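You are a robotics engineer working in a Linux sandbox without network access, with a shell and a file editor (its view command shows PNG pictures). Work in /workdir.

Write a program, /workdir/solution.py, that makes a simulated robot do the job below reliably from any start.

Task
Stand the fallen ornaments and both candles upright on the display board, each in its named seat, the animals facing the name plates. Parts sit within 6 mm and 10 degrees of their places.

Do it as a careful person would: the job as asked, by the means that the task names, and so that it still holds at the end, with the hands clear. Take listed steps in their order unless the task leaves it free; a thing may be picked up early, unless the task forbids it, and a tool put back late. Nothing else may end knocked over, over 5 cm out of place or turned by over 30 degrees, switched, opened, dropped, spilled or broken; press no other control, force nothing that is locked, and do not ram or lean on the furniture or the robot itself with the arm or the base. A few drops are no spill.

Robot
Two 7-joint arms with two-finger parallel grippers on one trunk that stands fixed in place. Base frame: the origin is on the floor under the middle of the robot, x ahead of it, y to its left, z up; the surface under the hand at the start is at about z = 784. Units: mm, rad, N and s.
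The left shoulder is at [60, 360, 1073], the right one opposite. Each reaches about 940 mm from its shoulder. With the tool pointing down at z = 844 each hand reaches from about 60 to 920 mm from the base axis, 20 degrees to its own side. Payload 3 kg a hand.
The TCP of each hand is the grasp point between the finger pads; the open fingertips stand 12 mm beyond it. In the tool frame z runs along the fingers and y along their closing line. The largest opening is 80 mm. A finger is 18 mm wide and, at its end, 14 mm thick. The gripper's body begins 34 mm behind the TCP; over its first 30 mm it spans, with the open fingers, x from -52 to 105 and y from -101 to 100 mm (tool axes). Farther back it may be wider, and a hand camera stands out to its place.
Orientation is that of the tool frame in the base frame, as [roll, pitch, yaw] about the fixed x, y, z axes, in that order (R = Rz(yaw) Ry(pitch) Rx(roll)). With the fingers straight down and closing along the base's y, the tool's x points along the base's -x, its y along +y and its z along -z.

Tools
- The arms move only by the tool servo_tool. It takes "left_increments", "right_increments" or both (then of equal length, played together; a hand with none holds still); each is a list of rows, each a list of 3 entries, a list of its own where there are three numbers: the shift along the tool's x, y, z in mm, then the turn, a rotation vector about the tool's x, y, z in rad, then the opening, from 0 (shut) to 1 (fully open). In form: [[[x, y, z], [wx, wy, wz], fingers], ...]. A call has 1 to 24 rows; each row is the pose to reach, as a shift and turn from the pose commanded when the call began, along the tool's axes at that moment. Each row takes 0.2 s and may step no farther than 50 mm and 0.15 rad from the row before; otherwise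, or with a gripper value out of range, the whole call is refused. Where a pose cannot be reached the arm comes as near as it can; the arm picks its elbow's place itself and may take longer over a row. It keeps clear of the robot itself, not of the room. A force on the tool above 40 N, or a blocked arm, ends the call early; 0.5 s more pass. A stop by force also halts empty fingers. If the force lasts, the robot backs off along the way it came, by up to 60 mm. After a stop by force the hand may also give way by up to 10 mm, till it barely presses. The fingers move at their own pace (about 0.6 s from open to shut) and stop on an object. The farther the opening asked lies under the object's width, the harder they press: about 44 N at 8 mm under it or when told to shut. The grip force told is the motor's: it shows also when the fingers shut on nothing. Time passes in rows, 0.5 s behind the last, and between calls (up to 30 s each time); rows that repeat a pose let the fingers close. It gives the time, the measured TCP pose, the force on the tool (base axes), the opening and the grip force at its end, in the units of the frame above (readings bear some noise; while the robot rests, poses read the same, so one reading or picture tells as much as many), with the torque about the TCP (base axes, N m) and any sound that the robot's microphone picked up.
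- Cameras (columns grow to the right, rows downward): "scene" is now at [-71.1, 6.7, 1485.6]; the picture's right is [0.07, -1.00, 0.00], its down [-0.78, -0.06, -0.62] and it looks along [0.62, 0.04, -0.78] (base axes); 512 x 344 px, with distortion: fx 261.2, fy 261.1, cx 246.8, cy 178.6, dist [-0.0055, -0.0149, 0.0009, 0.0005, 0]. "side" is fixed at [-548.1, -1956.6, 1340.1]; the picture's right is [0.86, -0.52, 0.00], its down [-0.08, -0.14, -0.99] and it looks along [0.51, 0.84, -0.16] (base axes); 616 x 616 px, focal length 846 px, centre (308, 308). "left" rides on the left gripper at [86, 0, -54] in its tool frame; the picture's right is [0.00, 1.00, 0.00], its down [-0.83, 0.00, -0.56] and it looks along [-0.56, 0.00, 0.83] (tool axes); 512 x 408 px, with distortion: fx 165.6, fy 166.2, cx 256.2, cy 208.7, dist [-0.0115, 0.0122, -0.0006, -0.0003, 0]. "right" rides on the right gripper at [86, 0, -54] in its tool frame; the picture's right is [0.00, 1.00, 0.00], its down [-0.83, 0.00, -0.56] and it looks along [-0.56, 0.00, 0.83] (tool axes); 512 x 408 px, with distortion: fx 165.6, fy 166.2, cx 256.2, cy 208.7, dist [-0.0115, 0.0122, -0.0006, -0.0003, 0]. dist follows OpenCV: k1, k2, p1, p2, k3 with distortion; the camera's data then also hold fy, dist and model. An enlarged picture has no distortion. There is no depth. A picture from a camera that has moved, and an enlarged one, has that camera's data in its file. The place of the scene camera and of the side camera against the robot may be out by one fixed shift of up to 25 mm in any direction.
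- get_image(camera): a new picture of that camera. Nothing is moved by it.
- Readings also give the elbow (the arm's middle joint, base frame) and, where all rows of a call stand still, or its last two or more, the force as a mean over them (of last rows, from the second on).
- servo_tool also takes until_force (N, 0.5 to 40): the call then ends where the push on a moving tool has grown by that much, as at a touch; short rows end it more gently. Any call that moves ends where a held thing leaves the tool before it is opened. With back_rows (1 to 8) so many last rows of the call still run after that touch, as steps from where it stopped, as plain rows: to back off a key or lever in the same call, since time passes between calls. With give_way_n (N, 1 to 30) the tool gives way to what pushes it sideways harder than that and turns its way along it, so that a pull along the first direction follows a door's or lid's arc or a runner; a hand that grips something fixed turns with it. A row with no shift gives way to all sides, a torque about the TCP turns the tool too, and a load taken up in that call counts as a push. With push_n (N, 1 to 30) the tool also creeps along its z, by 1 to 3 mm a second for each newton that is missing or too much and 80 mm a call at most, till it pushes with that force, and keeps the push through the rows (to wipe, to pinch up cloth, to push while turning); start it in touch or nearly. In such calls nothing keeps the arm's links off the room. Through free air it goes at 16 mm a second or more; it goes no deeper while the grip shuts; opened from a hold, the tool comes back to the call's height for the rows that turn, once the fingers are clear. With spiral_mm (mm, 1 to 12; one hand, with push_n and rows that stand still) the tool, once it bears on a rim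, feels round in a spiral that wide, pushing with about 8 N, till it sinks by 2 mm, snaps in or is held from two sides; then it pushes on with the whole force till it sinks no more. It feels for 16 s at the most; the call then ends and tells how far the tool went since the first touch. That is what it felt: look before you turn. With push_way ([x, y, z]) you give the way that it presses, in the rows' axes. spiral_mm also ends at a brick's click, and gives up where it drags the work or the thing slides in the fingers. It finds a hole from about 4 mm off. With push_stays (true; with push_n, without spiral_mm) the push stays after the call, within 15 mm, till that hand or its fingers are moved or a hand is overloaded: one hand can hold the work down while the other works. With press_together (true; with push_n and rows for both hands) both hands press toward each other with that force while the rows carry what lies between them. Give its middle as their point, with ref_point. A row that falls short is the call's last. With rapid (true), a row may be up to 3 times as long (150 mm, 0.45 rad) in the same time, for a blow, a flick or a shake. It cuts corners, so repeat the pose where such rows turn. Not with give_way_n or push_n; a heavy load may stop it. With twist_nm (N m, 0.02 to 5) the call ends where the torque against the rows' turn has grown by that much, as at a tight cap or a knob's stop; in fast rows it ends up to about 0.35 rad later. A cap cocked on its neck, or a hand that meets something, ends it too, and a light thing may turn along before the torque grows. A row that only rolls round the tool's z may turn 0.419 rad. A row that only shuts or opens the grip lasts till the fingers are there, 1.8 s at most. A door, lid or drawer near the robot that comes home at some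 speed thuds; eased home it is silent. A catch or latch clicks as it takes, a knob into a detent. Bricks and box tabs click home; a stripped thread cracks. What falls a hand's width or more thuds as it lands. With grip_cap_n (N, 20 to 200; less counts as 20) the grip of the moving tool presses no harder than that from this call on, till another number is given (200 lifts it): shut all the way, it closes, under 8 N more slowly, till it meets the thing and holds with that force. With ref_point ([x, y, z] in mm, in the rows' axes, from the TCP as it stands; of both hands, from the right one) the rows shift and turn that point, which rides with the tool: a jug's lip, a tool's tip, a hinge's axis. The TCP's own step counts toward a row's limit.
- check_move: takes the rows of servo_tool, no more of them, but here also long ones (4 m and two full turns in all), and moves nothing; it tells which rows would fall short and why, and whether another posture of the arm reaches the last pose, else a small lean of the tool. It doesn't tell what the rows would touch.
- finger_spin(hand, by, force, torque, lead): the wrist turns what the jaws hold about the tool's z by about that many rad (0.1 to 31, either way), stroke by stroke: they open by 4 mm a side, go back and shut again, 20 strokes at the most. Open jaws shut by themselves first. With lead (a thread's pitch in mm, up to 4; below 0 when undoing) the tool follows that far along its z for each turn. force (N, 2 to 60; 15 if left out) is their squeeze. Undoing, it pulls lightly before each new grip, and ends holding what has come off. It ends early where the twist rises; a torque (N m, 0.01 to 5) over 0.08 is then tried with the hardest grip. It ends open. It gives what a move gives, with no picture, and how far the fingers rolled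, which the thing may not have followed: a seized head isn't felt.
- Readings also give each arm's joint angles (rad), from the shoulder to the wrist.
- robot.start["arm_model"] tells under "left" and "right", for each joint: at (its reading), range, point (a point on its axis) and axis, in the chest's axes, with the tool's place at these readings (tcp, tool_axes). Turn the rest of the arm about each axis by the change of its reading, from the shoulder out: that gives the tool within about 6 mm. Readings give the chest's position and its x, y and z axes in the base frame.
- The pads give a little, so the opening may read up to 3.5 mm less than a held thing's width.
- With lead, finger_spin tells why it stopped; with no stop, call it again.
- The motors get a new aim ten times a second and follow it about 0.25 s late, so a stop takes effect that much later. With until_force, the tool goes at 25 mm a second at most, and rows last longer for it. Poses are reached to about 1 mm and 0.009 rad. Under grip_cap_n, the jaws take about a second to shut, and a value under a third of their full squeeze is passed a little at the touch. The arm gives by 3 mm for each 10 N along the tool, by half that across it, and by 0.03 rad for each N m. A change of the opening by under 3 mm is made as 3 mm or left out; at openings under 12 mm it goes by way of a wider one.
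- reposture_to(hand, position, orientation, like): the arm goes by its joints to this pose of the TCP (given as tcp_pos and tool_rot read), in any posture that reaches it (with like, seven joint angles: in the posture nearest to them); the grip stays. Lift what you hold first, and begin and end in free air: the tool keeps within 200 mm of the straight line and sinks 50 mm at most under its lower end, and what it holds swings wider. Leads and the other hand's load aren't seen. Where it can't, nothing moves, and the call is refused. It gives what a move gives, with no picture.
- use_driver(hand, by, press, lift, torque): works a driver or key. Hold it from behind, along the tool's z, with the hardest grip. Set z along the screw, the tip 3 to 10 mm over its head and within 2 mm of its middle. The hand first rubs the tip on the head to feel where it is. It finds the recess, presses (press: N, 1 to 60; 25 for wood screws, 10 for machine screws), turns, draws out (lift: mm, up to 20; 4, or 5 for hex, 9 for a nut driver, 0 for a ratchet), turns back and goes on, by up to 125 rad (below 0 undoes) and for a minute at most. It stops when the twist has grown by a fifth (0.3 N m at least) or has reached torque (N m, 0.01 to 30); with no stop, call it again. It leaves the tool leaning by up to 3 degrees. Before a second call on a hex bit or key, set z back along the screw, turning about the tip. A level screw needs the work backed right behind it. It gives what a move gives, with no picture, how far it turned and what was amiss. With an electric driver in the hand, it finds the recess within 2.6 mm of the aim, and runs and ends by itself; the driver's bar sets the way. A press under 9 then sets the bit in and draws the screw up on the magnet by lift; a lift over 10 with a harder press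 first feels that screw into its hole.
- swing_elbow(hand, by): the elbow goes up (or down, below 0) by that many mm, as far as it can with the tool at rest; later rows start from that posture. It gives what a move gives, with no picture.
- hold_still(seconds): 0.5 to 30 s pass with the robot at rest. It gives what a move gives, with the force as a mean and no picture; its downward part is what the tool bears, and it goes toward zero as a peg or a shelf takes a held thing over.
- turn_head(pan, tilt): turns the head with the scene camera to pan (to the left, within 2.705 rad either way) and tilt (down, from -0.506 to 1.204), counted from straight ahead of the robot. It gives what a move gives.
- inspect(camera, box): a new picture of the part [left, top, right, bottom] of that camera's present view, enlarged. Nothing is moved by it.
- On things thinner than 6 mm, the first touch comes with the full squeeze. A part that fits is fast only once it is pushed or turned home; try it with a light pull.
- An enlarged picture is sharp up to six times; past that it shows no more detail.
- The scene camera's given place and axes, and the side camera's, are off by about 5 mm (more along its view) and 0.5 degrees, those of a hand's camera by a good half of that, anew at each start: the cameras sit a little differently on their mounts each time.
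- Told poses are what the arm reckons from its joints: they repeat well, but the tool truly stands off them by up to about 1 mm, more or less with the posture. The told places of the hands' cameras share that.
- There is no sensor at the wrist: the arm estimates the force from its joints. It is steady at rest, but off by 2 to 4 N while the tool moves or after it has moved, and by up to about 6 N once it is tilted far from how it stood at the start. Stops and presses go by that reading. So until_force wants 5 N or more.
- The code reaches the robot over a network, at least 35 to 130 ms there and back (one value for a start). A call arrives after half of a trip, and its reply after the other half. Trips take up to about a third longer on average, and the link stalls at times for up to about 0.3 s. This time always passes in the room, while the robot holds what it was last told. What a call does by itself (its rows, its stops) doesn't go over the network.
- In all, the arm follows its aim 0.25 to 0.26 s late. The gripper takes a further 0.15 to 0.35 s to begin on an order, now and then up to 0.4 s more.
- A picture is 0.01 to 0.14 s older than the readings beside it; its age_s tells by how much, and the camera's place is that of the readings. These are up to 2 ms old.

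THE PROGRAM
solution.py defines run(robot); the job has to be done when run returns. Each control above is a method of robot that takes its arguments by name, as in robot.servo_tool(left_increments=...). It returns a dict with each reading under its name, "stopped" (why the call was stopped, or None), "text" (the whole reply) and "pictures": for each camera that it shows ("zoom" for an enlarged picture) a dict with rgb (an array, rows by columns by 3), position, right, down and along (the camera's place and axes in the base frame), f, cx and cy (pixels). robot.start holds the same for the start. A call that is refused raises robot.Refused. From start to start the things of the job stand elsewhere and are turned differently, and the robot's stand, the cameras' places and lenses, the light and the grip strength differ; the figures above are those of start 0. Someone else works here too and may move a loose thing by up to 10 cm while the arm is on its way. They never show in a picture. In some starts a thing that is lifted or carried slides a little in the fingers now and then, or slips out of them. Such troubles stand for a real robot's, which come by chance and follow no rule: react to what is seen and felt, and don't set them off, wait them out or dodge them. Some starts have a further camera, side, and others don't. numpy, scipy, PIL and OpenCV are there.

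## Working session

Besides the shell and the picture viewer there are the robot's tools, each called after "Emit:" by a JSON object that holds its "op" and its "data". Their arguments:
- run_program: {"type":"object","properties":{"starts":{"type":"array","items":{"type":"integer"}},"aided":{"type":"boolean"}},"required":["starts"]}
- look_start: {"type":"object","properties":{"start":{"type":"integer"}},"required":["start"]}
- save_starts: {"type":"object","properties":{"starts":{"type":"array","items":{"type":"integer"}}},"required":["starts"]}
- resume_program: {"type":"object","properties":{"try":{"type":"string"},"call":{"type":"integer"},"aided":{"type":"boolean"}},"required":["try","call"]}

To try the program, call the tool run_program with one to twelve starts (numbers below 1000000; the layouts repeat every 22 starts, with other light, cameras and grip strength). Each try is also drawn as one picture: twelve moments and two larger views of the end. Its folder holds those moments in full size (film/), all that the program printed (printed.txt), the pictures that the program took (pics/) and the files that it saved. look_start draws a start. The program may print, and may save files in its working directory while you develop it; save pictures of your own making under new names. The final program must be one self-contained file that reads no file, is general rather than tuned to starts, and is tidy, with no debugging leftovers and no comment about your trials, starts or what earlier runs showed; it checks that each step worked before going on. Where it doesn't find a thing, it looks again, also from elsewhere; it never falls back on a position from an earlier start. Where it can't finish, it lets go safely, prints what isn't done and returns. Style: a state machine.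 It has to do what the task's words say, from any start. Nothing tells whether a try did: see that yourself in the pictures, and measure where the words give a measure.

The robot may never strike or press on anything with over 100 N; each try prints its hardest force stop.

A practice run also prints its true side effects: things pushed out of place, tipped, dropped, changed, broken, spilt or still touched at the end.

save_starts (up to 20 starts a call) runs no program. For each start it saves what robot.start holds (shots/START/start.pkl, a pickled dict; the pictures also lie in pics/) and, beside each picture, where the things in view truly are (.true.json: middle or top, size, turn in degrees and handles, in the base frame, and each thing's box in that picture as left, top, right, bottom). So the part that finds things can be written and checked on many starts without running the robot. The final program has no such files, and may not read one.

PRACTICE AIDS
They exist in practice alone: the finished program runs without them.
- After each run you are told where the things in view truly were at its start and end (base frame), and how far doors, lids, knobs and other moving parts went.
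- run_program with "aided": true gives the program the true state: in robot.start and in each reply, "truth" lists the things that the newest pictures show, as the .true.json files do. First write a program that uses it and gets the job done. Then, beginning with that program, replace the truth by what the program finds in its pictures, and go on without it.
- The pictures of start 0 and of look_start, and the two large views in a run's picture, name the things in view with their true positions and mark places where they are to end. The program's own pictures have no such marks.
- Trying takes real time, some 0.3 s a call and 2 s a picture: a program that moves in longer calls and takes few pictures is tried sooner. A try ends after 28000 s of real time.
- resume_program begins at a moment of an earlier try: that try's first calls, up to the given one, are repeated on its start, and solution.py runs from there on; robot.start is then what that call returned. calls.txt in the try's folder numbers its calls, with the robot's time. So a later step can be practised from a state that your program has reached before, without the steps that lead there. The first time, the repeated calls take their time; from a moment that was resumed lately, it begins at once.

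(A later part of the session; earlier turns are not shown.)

```bash
cd /workdir && cmp solution.py /tmp/solution_049.py && echo same && wc -l solution.py && ls runs | tail -15 && ls runs/049_start324 runs/049_start324/film | head -40 && ls src dev tools
```

```text
same
2698 solution.py
048_start321
048_start322
048_start323
049_start324
049_start325
049_start326
049_start327
049_start328
049_start329
049_start330
049_start331
049_start332
049_start333
049_start334
049_start335
runs/049_start324:
calls.txt
film
film.png
pics
printed.txt
solution.py

runs/049_start324/film:
00_0s.png
01_39s.png
02_74s.png
03_123s.png
04_173s.png
05_244s.png
06_376s.png
07_523s.png
08_680s.png
09_799s.png
10_936s.png
11_1077s.png
dev:
base.py
bench_body.py
big.py
bundle.py
chain.py
collect.py
common.py
drop.py
e1.py
e10.py
e2.py
e3.py
e4.py
e5.py
e6.py
e7.py
e8.py
e9.py
ev1.py
f1.py
fake.py
farheld.py
full.py
groups.py
kin.py
minicell.py
offline.py
only.py
phdbg.py
phview.py
plan0.py
play.py
playlib.py
potfit.py
potheld.py
potrest.py
pv.py
r303.py
record.py
resume.py
sag.py
slips.py
smallheld.py
stuck.py
stuck2.py
trace.py
turn.py
view.py
viewf.py
wall.py

src:
10_geometry.py
30_arm.py
35_shapes.py
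36_room.py
40_hand.py
50_camera.py
52_board.py
54_finder.py
60_cell.py
62_reach.py
64_survey.py
66_search.py
70_plans.py
80_skills.py
90_job.py

tools:
ba.py
brief.sh
build.sh
cam.py
carve.py
fitlib.py
flowers.npy
grid.py
lg
mont.py
ph.sh
pm.py
poses0.pkl
poses1.pkl
recal.pkl
rests.py
run.sh
runold.sh
shapes0.py
shapes1.pkl
sub.py
summ.py
t1.py
```

```bash
cd /workdir && cat dev/wall.py && ls runs/049_start324/pics | tail -8 && python3 -c "
from PIL import Image
im=Image.open('runs/049_start324/film.png'); print(im.size)
import glob
print(Image.open(glob.glob('runs/049_start324/film/11_*')[0]).size)
"
```

```text
def wall_cell(run='037_start47'):
    d=load_rec(run); i=len(d['views'])-1
    c=cell_at(d,i,int(run.split('start')[1])%22)
    start=[r for r in d['views'] if all(p is not None for _,p in r['things'])][0]
    c.things[-1].pose=shifted(start['things'][-1][1],(-15,-50,0)); c.things[-1].seat=None
    return c
def lay(c,t,x,y,yaw,rest=1):
    f=t.shape.resting(turn(Z,yaw)@t.shape.rests[rest],(0,0,0)); ce=apply(f,t.shape.centre)
    t.pose=shifted(f,(x-ce[0],y-ce[1],TABLE_HEIGHT+1)); t.seat=None
def verdict(c,t):
    for name,p in (('S',WAYS_TO_SEAT),('l',LAY),('s',SHIFT),('c',CLEAR)):
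        if plan_pick(c,t,p): return name
    return '#'
if __name__=='__main__' and len(sys.argv)>1 and sys.argv[1]=='one':
    c=wall_cell(); t=c.things[5]; print(c.freshener[:3,3],c.room[:3,3])
    lay(c,t,892,222,-60); print(t.pose[:3,2],t.centre)
    t0=time.time(); print(verdict(c,t),time.time()-t0)
    g,f,w,cost=pick_options(c,t,True); print(len(g),np.isfinite(cost).sum())
    o=pick_obstacles(c,t)
    gaps=np.array([clearance(o,np.concatenate([w[k:k+1],shifted(w[k:k+1,-1:],Z*30)],1),g[k].opening)[0] for k in range(len(g))])
    for k in np.argsort(-gaps)[:12]:
        T=w[k,-1]; print(gaps[k].round(1),cost[k].round(1),g[k].rough,round(g[k].width),'z',T[:3,2],'y',T[:3,1],T[:3,3].round(),[np.isfinite(h.arm.postures(T[None])[1]).any() for h in c.hands.values()])
722_zoom.json
722_zoom.png
725_zoom.json
725_zoom.png
726_zoom.json
726_zoom.png
733_zoom.json
733_zoom.png
(1280, 1000)
(640, 400)
```

```bash
cd /workdir && cat src/70_plans.py
```

```text
# ------------------------------------------------------------------ planning

APPROACH, HOVER = 70.0, 45.0
SEAT_LEAN, POT_SEAT_LEAN = 41, 86
STANDING_HEADROOM, LONGEST_DROP = 6.0, 10.0
PURPOSES = {"seat": 0.0, "stand": 3.0, "pass": 3.5, "lay": 14.0, "clear": 0.0, "shift": 0.0}
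FINGER_ROOM, POT_ROOM, AMPLE_POT_ROOM = 25.0, 40.0, 130.0
TUMBLING_ROOM = 330.0                 # from the table's open end, in case a thing slips out of the hand
MEETING_PLACES = ((405, 0, 885), (385, 0, 915), (385, 0, 965), (385, 0, 1005))


def approaches(tools):
    return np.stack([backed(tools, distance) for distance in (APPROACH, 40, 15, 0)], 1)


def descents(tools):
    return np.stack([shifted(tools, Z * height) for height in (HOVER, 20, 0)], 1)


def clearance(obstacles, tools, opening):
    """The least clearance of the hand over each row of tool poses (n, k, 4, 4)."""
    flat = tools.reshape(-1, 4, 4)
    gaps = [obstacles.hand_gap(flat[first:first + 200], opening) for first in range(0, len(flat), 200)]
    return np.concatenate(gaps).reshape(tools.shape[:2]).min(1)


def seats_directly(shape, grasp):
    return grasp.lean <= (POT_SEAT_LEAN if shape.leafy else SEAT_LEAN) and not grasp.rough


def plan_lowering(hand, thing, grasp, places, costs, room):
    """A reach that sets the held thing down at one of the places, with this much room round it."""
    cell, tools = hand.cell, places @ grasp.tool
    obstacles, ways = cell.obstacles(hand, thing, parked=True), descents(tools)
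    others = np.vstack([NOTHING, *cell.screens(thing)])
    costs = costs + crowding(clearance(obstacles, np.concatenate([ways, approaches(tools)], 1), grasp.opening), 2, 10)
    costs += crowding(obstacles.hand_gap(ways[:, 0], grasp.opening), 5, 25) / 2
    for number in np.flatnonzero(np.isfinite(costs)):
        balls = move_balls(places[number], thing.shape.balls)
        costs[number] += crowding(ball_gaps(balls[None], others)[0], room, 2 * room + 10)
        costs[number] += crowding(obstacles.ball_gap(balls[None] + (0, 0, HOVER, 0))[0], 3, 10)
    reach = next(reaches(hand, ways, costs, obstacles, 48, grasp.carried(thing.shape)), None)
    if reach:
        reach.place = places[reach.number]
    return reach


def plan_seating(hand, thing, grasp):
    """A reach that sets the held thing into a free seat of its name; the reach's seat says which."""
    cell = hand.cell
    seats, places = zip(*[(seat, place) for seat in cell.free_seats(thing) for place in seat.poses(cell.board)])
    costs = np.array([grasp.lean / 30 + 0.002 * seat.centre[1] * -np.sign(hand.arm.shoulder[1]) for seat in seats])
    reach = plan_lowering(hand, thing, grasp, np.array(places), costs, 2)
    if reach:
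        reach.seat = seats[reach.number]
    return reach


def edge_costs(cell, shape, places):
    """What it costs to lay a thing down so near to the board or to the table's edge."""
    from_edge = apply(inverse(cell.room) @ places, shape.spheres[:, :3])[..., :2] - FURNITURE[0][0][:2]
    from_board = np.abs(apply(inverse(cell.board) @ places, shape.spheres[:, :3])[..., :2]) - BOARD_HALF
    overhang = np.maximum(0, FURNITURE[0][0][0] - apply(inverse(cell.room) @ places, shape.sign_centre)[:, 0] + 40)
    return crowding(from_edge.min((1, 2)), 25, 50) + crowding(from_board.max(2).min(1), 6, 12) + overhang / 40


def plan_putting(hand, thing, grasp, rotation):
    """A reach that puts the held thing on the free table before the board, tilted as by the rotation.

    Where the fingers reach a little lower than the thing, it is let go from their height.
    """
    cell, shape = hand.cell, thing.shape
    tool = shape.resting(rotation, (0, 0, 0)) @ grasp.tool
    drop = np.clip(3 - apply(tool, Gripper.at(grasp.opening).points[:, :3])[:, 2].min(), 0, LONGEST_DROP)
    wanted = 0.28 * hand.arm.shoulder[1] - cell.room[1, 3] if shape.leafy else np.clip(cell.free_seats(thing)[0].centre[1], -120, 120)
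    sites = list(itertools.product((-150, -200), range(-240, 241, 80), range(0, 360, 30)))
    places = np.array([cell.room @ shape.resting(turn(Z, yaw) @ rotation, (x, y, drop - BOARD_THICKNESS)) for x, y, yaw in sites])
    costs = np.array([abs(y - wanted) / 300 + (-150 - x) / 150 for x, y, _ in sites]) + edge_costs(cell, shape, places)
    if shape.leafy:
        wanted_room = cell.room_wanted([other for other in cell.placed(thing) if not other.seat])
        costs += np.maximum(0, AMPLE_POT_ROOM + 20 - ball_gaps(move_balls(places, shape.balls), wanted_room)) / 30
    else:
        costs += np.maximum(0, TUMBLING_ROOM + FURNITURE[0][0][1] - np.array(sites)[:, 1]) / 100
    return plan_lowering(hand, thing, grasp, places, costs + drop / 3, 35)


def plan_laying(hand, thing, grasp, frame):
    """A reach that lays the thing on the free table as it lay at this pose; once it is held, in the best way that there is.

    One that lay on its back is tipped, so that it rolls onto its side.
    """
    shape, rotations = thing.shape, [frame[:3, :3]]
    if hand.load:
        rests = [rest @ spin[:3, :3] for rest in shape.rests if rest[2, 2] > -0.9 for spin in shape.variants(np.eye(4))]
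        tipped = [frame[:3, :3] @ turn(X, roll) for roll in (22, -22) if frame[2, 2] < -0.9]
        rotations = sorted(rests, key=lambda rest: rest[2] @ grasp.tool[:3, 2])[:3] + tipped + rotations + [hand.load_pose[:3, :3]]
    return next(filter(None, (plan_putting(hand, thing, grasp, rotation) for rotation in rotations)), None)


def plan_shifting(hand, thing, grasp, frame):
    """A reach that lays the thing down as it lay at this pose, but a little farther from the others."""
    def room(places):
        return ball_gaps(move_balls(np.array(places), shape.balls), others)

    cell, shape = hand.cell, thing.shape
    others, obstacles = np.vstack([NOTHING, *cell.screens(thing)]), cell.obstacles(hand, thing, parked=True)
    shifts = np.array([(x, side * y, 0) for x in (-5, -15, -30) for y in range(30, 81, 10) for side in (1, -1)], float)
    costs = np.linalg.norm(shifts, axis=1) / 150 + crowding(-shifts[:, 0], 0, 15) / 2
    places, halfway = (np.array([shifted(frame, cell.board[:3, :3] @ shift * part) for shift in shifts]) for part in (1, 0.5))
    ways = approaches(places @ grasp.tool)
    costs += edge_costs(cell, shape, places) + crowding(room(places), 5, 100) + np.where(room(halfway) < room([frame]), np.inf, 0)
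    passed = np.concatenate([ways, shifted(halfway @ grasp.tool, Z * 12)[:, None]], 1)
    costs += crowding(clearance(obstacles, passed, grasp.opening), 1, 10)
    reach = next(reaches(hand, ways, costs, obstacles), None)
    if reach:
        reach.place = places[reach.number]
    return reach


def mutual_gaps(one, other, relative, fine=False):
    """Gaps between two grippers, for poses (n, 4, 4) of the other in the frame of the one."""
    def gaps(gripper, frames, of):
        return gripper.boxes.distance(apply(frames, (of.fine_points if fine else of.points)[:, :3])).min(1)

    return np.minimum(gaps(one, relative, other), gaps(other, inverse(relative), one))


def passing_gap(given, taken, relative):
    """The least gap between the grippers while the taker comes in and the giver draws back."""
    coming = np.array([backed(relative, distance) for distance in (0, 12, 30, 60)])
    going = np.array([shifted(relative, Z * distance) for distance in (0, 12, 30, 60)])
    return min(mutual_gaps(Gripper.at(given.width), Gripper.at(taken.opening), coming, True).min(),
               mutual_gaps(Gripper.at(given.opening), Gripper.at(taken.width), going, True).min())


@functools.cache
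def takings(shape):
    """The grasps by which a second hand may take a thing over, as tool poses in its frame."""
    options = [(grasp, variant @ grasp.tool) for grasp in shape.grasps if seats_directly(shape, grasp)
               for variant in shape.variants(np.eye(4))]
    return [grasp for grasp, _ in options], np.array([tool for _, tool in options])


@functools.cache
def partners(shape, grasp):
    """The best grasps for taking the thing from a hand that holds it like this, with what they cost."""
    grasps, tools = takings(shape)
    relative, own = inverse(grasp.tool) @ tools, np.array([other.cost + other.lean / 30 for other in grasps])
    narrowest = Gripper.at(min(other.opening for other in grasps))
    least, found = own + crowding(mutual_gaps(Gripper.at(grasp.width), narrowest, relative), 2.5, 10), []
    for number in np.argsort(least)[:min(60, np.isfinite(least).sum())]:
        if len(found) > 3 and least[number] > found[3][0]:
            break
        other = grasps[number]
        cost = own[number] + crowding(passing_gap(grasp, other, relative[number]), 2.5, 10)
        if np.isfinite(cost):
            found = sorted(found + [(float(cost), Grasp(tools[number], other.width, other.cost))], key=lambda one: one[0])
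    return found


def meeting_poses(giver, grasp, other, upright):
    """Poses of a thing between the hands, such that each hand comes from its own side and from above."""
    ahead, side = grasp.tool[:3, 2], np.sign(giver.arm.shoulder[1])
    across = unit(other.tool[:3, 2] - ahead)
    down = -Z if upright else ahead + other.tool[:3, 2]
    own = tool_pose((grasp.tool[:3, 3] + other.tool[:3, 3]) / 2, down - across * (down @ across), across)
    attitudes = list(itertools.product((0, 30, -30, 60, -60), (0, 30, 60), (0, 25, -25)))
    frames = [pose(turn(Z, yaw) @ turn(Y, -pitch) @ turn(X, roll)) @ tool_pose((0, 0, 0), -Z, Y * side) @ inverse(own)
              for yaw, pitch, roll in attitudes]
    tolls = (0.004, 0.04, 0.02) if upright else (0.004, 0.002, 0.004)
    toppling = upright * 12 * np.maximum(0, math.cos(20 * DEG) - np.array(frames)[:, 2, 2])
    costs = [cost + place[2] / 100 for place in MEETING_PLACES for cost in np.abs(attitudes) @ tolls + toppling]
    return np.array([shifted(frame, place) for place in MEETING_PLACES for frame in frames]), np.array(costs) - min(costs)


def plan_pass(giver, thing, grasp):
    """The giver's reach to a meeting of the hands; with it comes the taker's reach."""
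    cell, taker, obstacles = giver.cell, giver.other, giver.cell.obstacles(without=thing)
    seatings = [(cost, plan_seating(taker, thing, other), other) for cost, other in partners(thing.shape, grasp)[:4]]
    for seating, other in sorted([(cost + reach.cost, other) for cost, reach, other in seatings if reach], key=lambda one: one[0]):
        frames, costs = meeting_poses(giver, grasp, other, thing.shape.leafy)
        costs += crowding(obstacles.ball_gap(move_balls(frames, thing.shape.balls)), 15, 35)
        giving, taking = approaches(frames @ grasp.tool), approaches(frames @ other.tool)
        costs += crowding(np.minimum(clearance(obstacles, giving, grasp.opening), clearance(obstacles, taking, other.opening)), 15, 35)
        clear = np.flatnonzero(np.isfinite(costs))
        for hand, ways in ((giver, giving), (taker, taking)) if len(clear) else ():
            costs[clear] += 0.7 * hand.arm.postures(ways[clear, -1])[1].min(1)
        for gives in itertools.islice(reaches(giver, giving, costs, obstacles, 24, grasp.carried(thing.shape)), 6):
            arm = giver.solid(gives.joints[-1], gripper=False)[1]
            way, arms = taking[[gives.number]], Obstacles(obstacles.boxes.boxes, [obstacles.balls, *arm])
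            held = Obstacles(arms.boxes.boxes, [arms.balls, move_balls(frames[gives.number], thing.shape.foliage)])
            takes = next(reaches(taker, way, crowding(clearance(arms, way, other.opening), 8, 20), held), None)
            if takes and Obstacles([(np.eye(4), *ROBOT_STAND)], taker.solid(takes.joints[-1], gripper=False)[1]).hand_gap(
                    giving[gives.number], grasp.opening).min() > 8:
                gives.takes, takes.grasp = takes, other
                gives.cost = (gives.cost + takes.cost) / 2 + seating - seatings[0][0]
                return gives
    return None


def plan_onward(hand, thing, grasp, purpose, picked_at):
    if purpose == "seat":
        return plan_seating(hand, thing, grasp)
    if purpose == "pass":
        return plan_pass(hand, thing, grasp)
    if purpose == "shift":
        return plan_shifting(hand, thing, grasp, picked_at)
    if purpose in ("lay", "clear"):
        return plan_laying(hand, thing, grasp, picked_at)
    return plan_putting(hand, thing, grasp, np.eye(3))


def purpose_cost(shape, grasp, purpose):
    """How ill a grasp suits a purpose: to seat the thing, stand it up, pass it on, or just to move it."""
    if purpose == "seat":
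        return grasp.lean / 30 if seats_directly(shape, grasp) else np.inf
    if purpose == "stand":
        return float(crowding(grasp.headroom, STANDING_HEADROOM, 16))
    if purpose == "pass":
        return partners(shape, grasp)[0][0] if partners(shape, grasp) else np.inf
    return 4.0 * (purpose == "clear" and grasp.rough)


def pick_obstacles(cell, thing):
    """What a hand must keep clear of to grip the thing, the ground that it lies on included."""
    ground = pose(None, (*thing.centre[:2], min(thing.shape.lowest(thing.pose) + 1.5, cell.ground(thing.centre) + 3)))
    return cell.obstacles(without=thing, more=[(ground, (-70, -70, -9), (70, 70, 0))])


def pick_options(cell, thing, rough):
    """The grasps that there is room for: each with the thing's pose that it belongs to, its way in and its cost."""
    shape, obstacles, options = thing.shape, pick_obstacles(cell, thing), []
    frames, floor = shape.variants(thing.pose), thing.shape.lowest(thing.pose)
    for grasp in [grasp for grasp in shape.grasps if rough or not grasp.rough]:
        tools = frames @ grasp.tool
        lowest = apply(tools, Gripper.at(grasp.opening).points[:, :3])[..., 2].min(1)
        options += [(grasp, frames[k], tools[k]) for k in np.flatnonzero((lowest > floor + 1) & (tools[:, 2, 2] < 0.15))]
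    if not options:
        return [], [], None, np.zeros(0)
    grasps, frames, tools = zip(*options)
    ways, openings = approaches(np.array(tools)), np.array([grasp.opening for grasp in grasps])
    costs, everything = np.array([grasp.cost for grasp in grasps]), cell.obstacles()
    for failed in thing.failed_grips:
        relative = inverse(failed) @ ways[:, -1]
        costs += 3 * ((np.abs(np.einsum("nii->ni", relative)).min(1) > 0.93) & (np.linalg.norm(relative[:, :3, 3], axis=1) < 8))
    for opening in set(openings):
        same = openings == opening
        passed = np.concatenate([ways[same], shifted(ways[same, -1:], Z * 30)], 1)
        costs[same] += crowding(clearance(obstacles, passed, opening), 1, 9)
        costs[same] += crowding(clearance(everything, ways[same, :1], opening), 4, 25) / 2
    return grasps, frames, ways, costs


def purpose_costs(shape, grasps, costs, purpose, bound):
    """The costs of the grasps with those of a purpose added. Passes are slow to judge, so only the likely ones are."""
    costs, totals = costs + PURPOSES[purpose], np.full(len(costs), np.inf)
    for number in np.argsort(costs)[:(costs < bound).sum()]:
        if purpose == "pass" and np.isfinite(totals).sum() > 24 and costs[number] > totals.min():
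            break
        totals[number] = costs[number] + purpose_cost(shape, grasps[number], purpose)
    return totals


def plan_pick(cell, thing, purposes):
    """The best reach to grip the thing for one of the purposes; with it come its grasp and purpose."""
    grasps, frames, ways, costs = pick_options(cell, thing, "shift" in purposes or "clear" in purposes)
    best = None
    for purpose in purposes if np.isfinite(costs).any() else ():
        totals = purpose_costs(thing.shape, grasps, costs, purpose, best.cost if best else np.inf)
        for hand in cell.hands.values():
            tried = set()
            for reach in reaches(hand, ways, totals, cell.obstacles(hand, parked=True)):
                grasp = grasps[reach.number]
                if len(tried) > 8 or (best and reach.cost > best.cost):
                    break
                onward = None if grasp in tried else plan_onward(hand, thing, grasp, purpose, frames[reach.number])
                tried.add(grasp)
                if onward:
                    reach.cost += onward.cost / 2
                    reach.grasp, reach.place, reach.purpose = grasp, frames[reach.number], purpose
                    best = reach if best is None or reach.cost < best.cost else best
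                    break
    return best
```

```bash
cd /workdir && cat src/90_job.py
```

```text
# --------------------------------------------------------- the state machine

MOST_TROUBLES, MOST_PICKS, MOST_REPLANS = 60, 18, 4
LAY_AFTER, ABANDON_AFTER = 4, 8       # troubles with one load
WAYS_TO_SEAT, LAY, CLEAR, SHIFT = ("seat", "stand", "pass"), ("lay",), ("clear",), ("shift",)


class Job:
    """Each state is a method that does one step, checks it and returns the next state."""

    def __init__(self, robot):
        self.cell = Cell(robot)
        self.aligned = False
        self.thing = self.purposes = self.views = self.reach = None
        self.replans = self.troubles = self.load_troubles = 0

    @property
    def holder(self):
        return next((hand for hand in self.cell.hands.values() if hand.load), None)

    def run(self):
        state = self.align
        while state:
            try:
                state = state()
            except Trouble as trouble:
                print(f"{state.__name__}: {trouble}")
                self.troubles += 1
                if self.thing and state != self.recover:
                    self.thing.setbacks += 1
                    self.load_troubles += 1
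                state = self.recover if self.troubles < MOST_TROUBLES else self.finish

    def align(self):
        align_cameras(self.cell)
        self.aligned = True
        return self.survey

    def survey(self):
        self.thing = None
        survey(self.cell)
        return self.choose

    def hindering(self, things, due):
        """Those of the things that leave too little room for the work on the due ones, the worst first."""
        def room(thing):
            if thing.shape.leafy:
                return ball_gaps(thing.balls[None], self.cell.room_wanted(due))[0] / AMPLE_POT_ROOM
            return ball_gaps(thing.balls[None], self.cell.room_wanted(due, 110, 70))[0] / FINGER_ROOM

        return sorted((thing for thing in things if thing not in due and room(thing) < 1), key=room)

    def agenda(self):
        """What to try next, the best first: things, each with the purposes to pick it up for.

        A round says how often a thing may have been moved for a purpose that does not end in its seat.
        A thing that has left its seat to make way goes back when the others are done.
        """
        able = [thing for thing in sorted(self.cell.placed(), key=lambda thing: thing.setbacks // 4)
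                if thing.setbacks < MOST_SETBACKS and thing.picks.total() < MOST_PICKS]
        small, pots = ([thing for thing in able if thing.shape.leafy == leafy and not thing.seat] for leafy in (False, True))
        due = [thing for thing in small if not thing.made_way] or small
        crowding_pots = [pot for pot in pots if any(ball_gaps(thing.balls[None], pot.balls)[0] < POT_ROOM for thing in due)]
        rounds = ((crowding_pots, SHIFT, 1), (due, WAYS_TO_SEAT, 2), (self.hindering(pots, due), SHIFT, 3),
                  (due, LAY, 1), (due, SHIFT, 1), (due, CLEAR, 1), (self.hindering(able, due), CLEAR, 2),
                  (due, WAYS_TO_SEAT, 5), (due, LAY, 5), (due, SHIFT, 3), (due, CLEAR, 3),
                  (small, WAYS_TO_SEAT, 5), (pots, WAYS_TO_SEAT, 5), (pots, SHIFT, 3), (pots, LAY, 5), (pots, CLEAR, 4))
        tries = [(thing, tuple(one for one in purposes if one in ("seat", "pass") or thing.picks[one] < most))
                 for things, purposes, most in rounds for thing in things]
        return [(thing, purposes) for thing, purposes in dict.fromkeys(tries) if purposes]

    def choose(self):
        looks = {}
        for self.thing, self.purposes in self.agenda():
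            self.views = looks[self.thing] = looks.get(self.thing) or examine(self.cell, self.thing)
            if not self.thing.seat and check_seat(self.cell, self.thing, self.views):
                return self.survey
            self.reach, self.replans = plan_pick(self.cell, self.thing, self.purposes), 0
            if self.reach:
                return self.pick
        lost = [thing for thing in self.cell.things if thing.pose is None and thing.setbacks < MOST_SETBACKS]
        return self.survey if lost else self.finish

    def count_replan(self):
        self.replans += 1
        if self.replans > MOST_REPLANS:
            self.replans = 0
            raise Trouble(f"no plan for the {self.thing.name} holds")

    def pick(self):
        if not pick_up(self.thing, self.reach, self.views):
            self.count_replan()
            self.reach = plan_pick(self.cell, self.thing, self.purposes)
            return self.pick if self.reach else self.choose
        self.purposes, self.load_troubles = (self.reach.purpose,), 0
        return self.shift if self.reach.purpose == "shift" else self.lift

    def shift(self):
        shift_aside(self.holder)
        return self.recover

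    def lift(self):
        self.holder.withdraw()
        has_sagged(self.holder)
        return self.route

    def route(self):
        """Plans where the held thing goes next, as it now sits in the fingers."""
        hand, thing = self.holder, self.thing
        suited = [purpose for purpose in ("seat", *self.purposes, *WAYS_TO_SEAT)
                  if purpose != "shift" and np.isfinite(purpose_cost(thing.shape, hand.grasp, purpose))]
        only_lay = self.purposes == CLEAR or self.load_troubles >= LAY_AFTER
        for purpose in LAY if only_lay else dict.fromkeys((*suited, "seat", "lay")):
            self.reach = plan_onward(hand, thing, hand.grasp, purpose, thing.picked_at)
            if self.reach:
                return self.pass_on if purpose == "pass" else self.place
        return self.abandon

    def pass_on(self):
        if hand_over(self.reach):
            self.purposes = ("stand",)
        else:
            self.count_replan()
        self.holder.other.park()
        return self.route

    def place(self):
        self.views = set_down(self.reach)
        if self.views:
            return self.verify
        self.count_replan()
        self.holder.other.park()
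        return self.lift

    def verify(self):
        cell, thing = self.cell, self.thing
        locate(cell, thing, self.views)
        if self.reach.seat:
            if not check_seat(cell, thing, self.views):
                raise Trouble(f"the {thing.name} does not stand in its seat")
            print(f"the {thing.name} stands in its seat")
        return self.survey

    def abandon(self):
        """Lowers the held thing straight down until it bears on something, and lets go."""
        hand = self.holder
        hand.feel(shifted(hand.tool, Z * (TABLE_HEIGHT - 5 - self.thing.shape.lowest(hand.load_pose))))
        self.thing.pose = hand.load_pose
        let_go(hand)
        raise Trouble(f"there was no way on for the {self.thing.name}")

    def recover(self):
        """Frees the hands, and goes on with what one of them holds or else with a new look round."""
        for hand in self.cell.hands.values():
            if hand.lost_load:
                hand.load = hand.grasp = None
            if not hand.load and hand.fingers == 0:
                hand.open(max(hand.width + 12, 30))
        for hand in sorted(self.cell.hands.values(), key=lambda hand: hand.load is not None) if self.cell.board is not None else ():
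            hand.withdraw()
        if not self.holder:
            return self.survey if self.aligned else self.align
        self.holder.other.park()
        return self.lift if self.load_troubles < ABANDON_AFTER else self.abandon

    def finish(self):
        """Lets go, takes the hands clear and tells what is not done."""
        steps = [self.abandon] * bool(self.holder)
        steps += [self.cell.park_hands, *(hand.park for hand in self.cell.hands.values())] * self.aligned
        for step in steps:
            try:
                step()
            except Trouble as trouble:
                print(f"finish: {trouble}")
        undone = [thing.name for thing in self.cell.things if not thing.seat]
        print("Not done: " + ", ".join(undone) if undone else "All things stand in their seats.")


def run(robot):
    Job(robot).run()
```

```bash
cd /workdir && python3 - <<'E'
from PIL import Image, ImageDraw
ims=[]
for k in range(324,336):
    im=Image.open(f'runs/049_start{k}/film.png').convert('RGB')
    ims.append(im)
ims[0].save('viz/f324.png')
print(ims[0].size)
E
```

```text
(1280, 1000)
```

View /workdir/viz/f324.png

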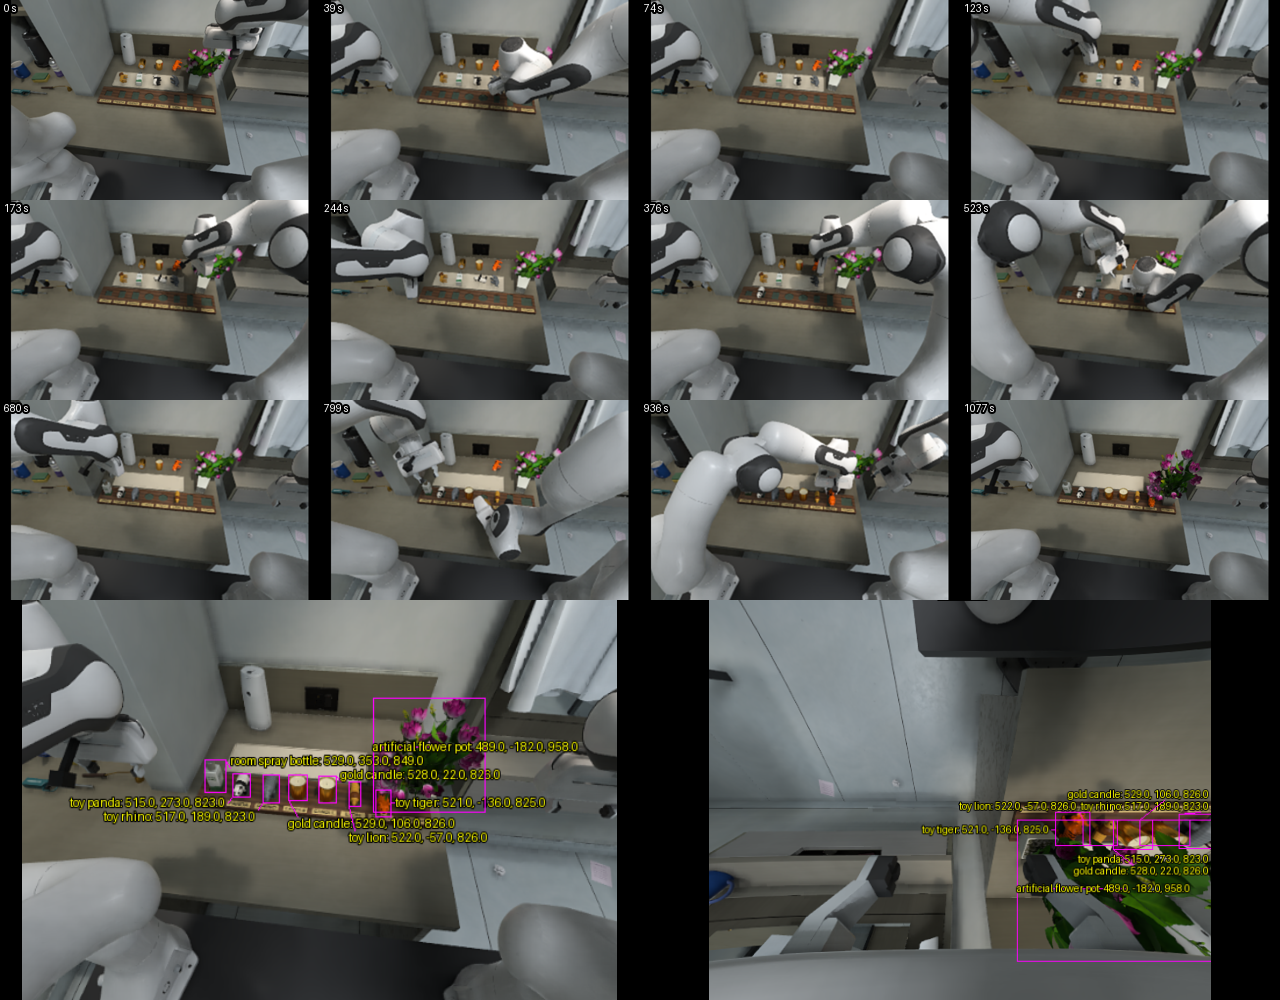

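```bash
cd /workdir && python3 - <<'E'
from PIL import Image, ImageDraw
import glob
W,H=440,260
m=Image.new('RGB',(W*3,H*4))
for n,k in enumerate(range(324,336)):
    im=Image.open(glob.glob(f'runs/049_start{k}/film/11_*')[0]).convert('RGB')
    c=im.crop((170,70,520,277)).resize((W,H),Image.LANCZOS)
    ImageDraw.Draw(c).text((4,4),str(k),fill=(255,255,0))
    m.paste(c,((n%3)*W,(n//3)*H))
m.save('viz/ends049.png')
E
```

```text
(no output)
```

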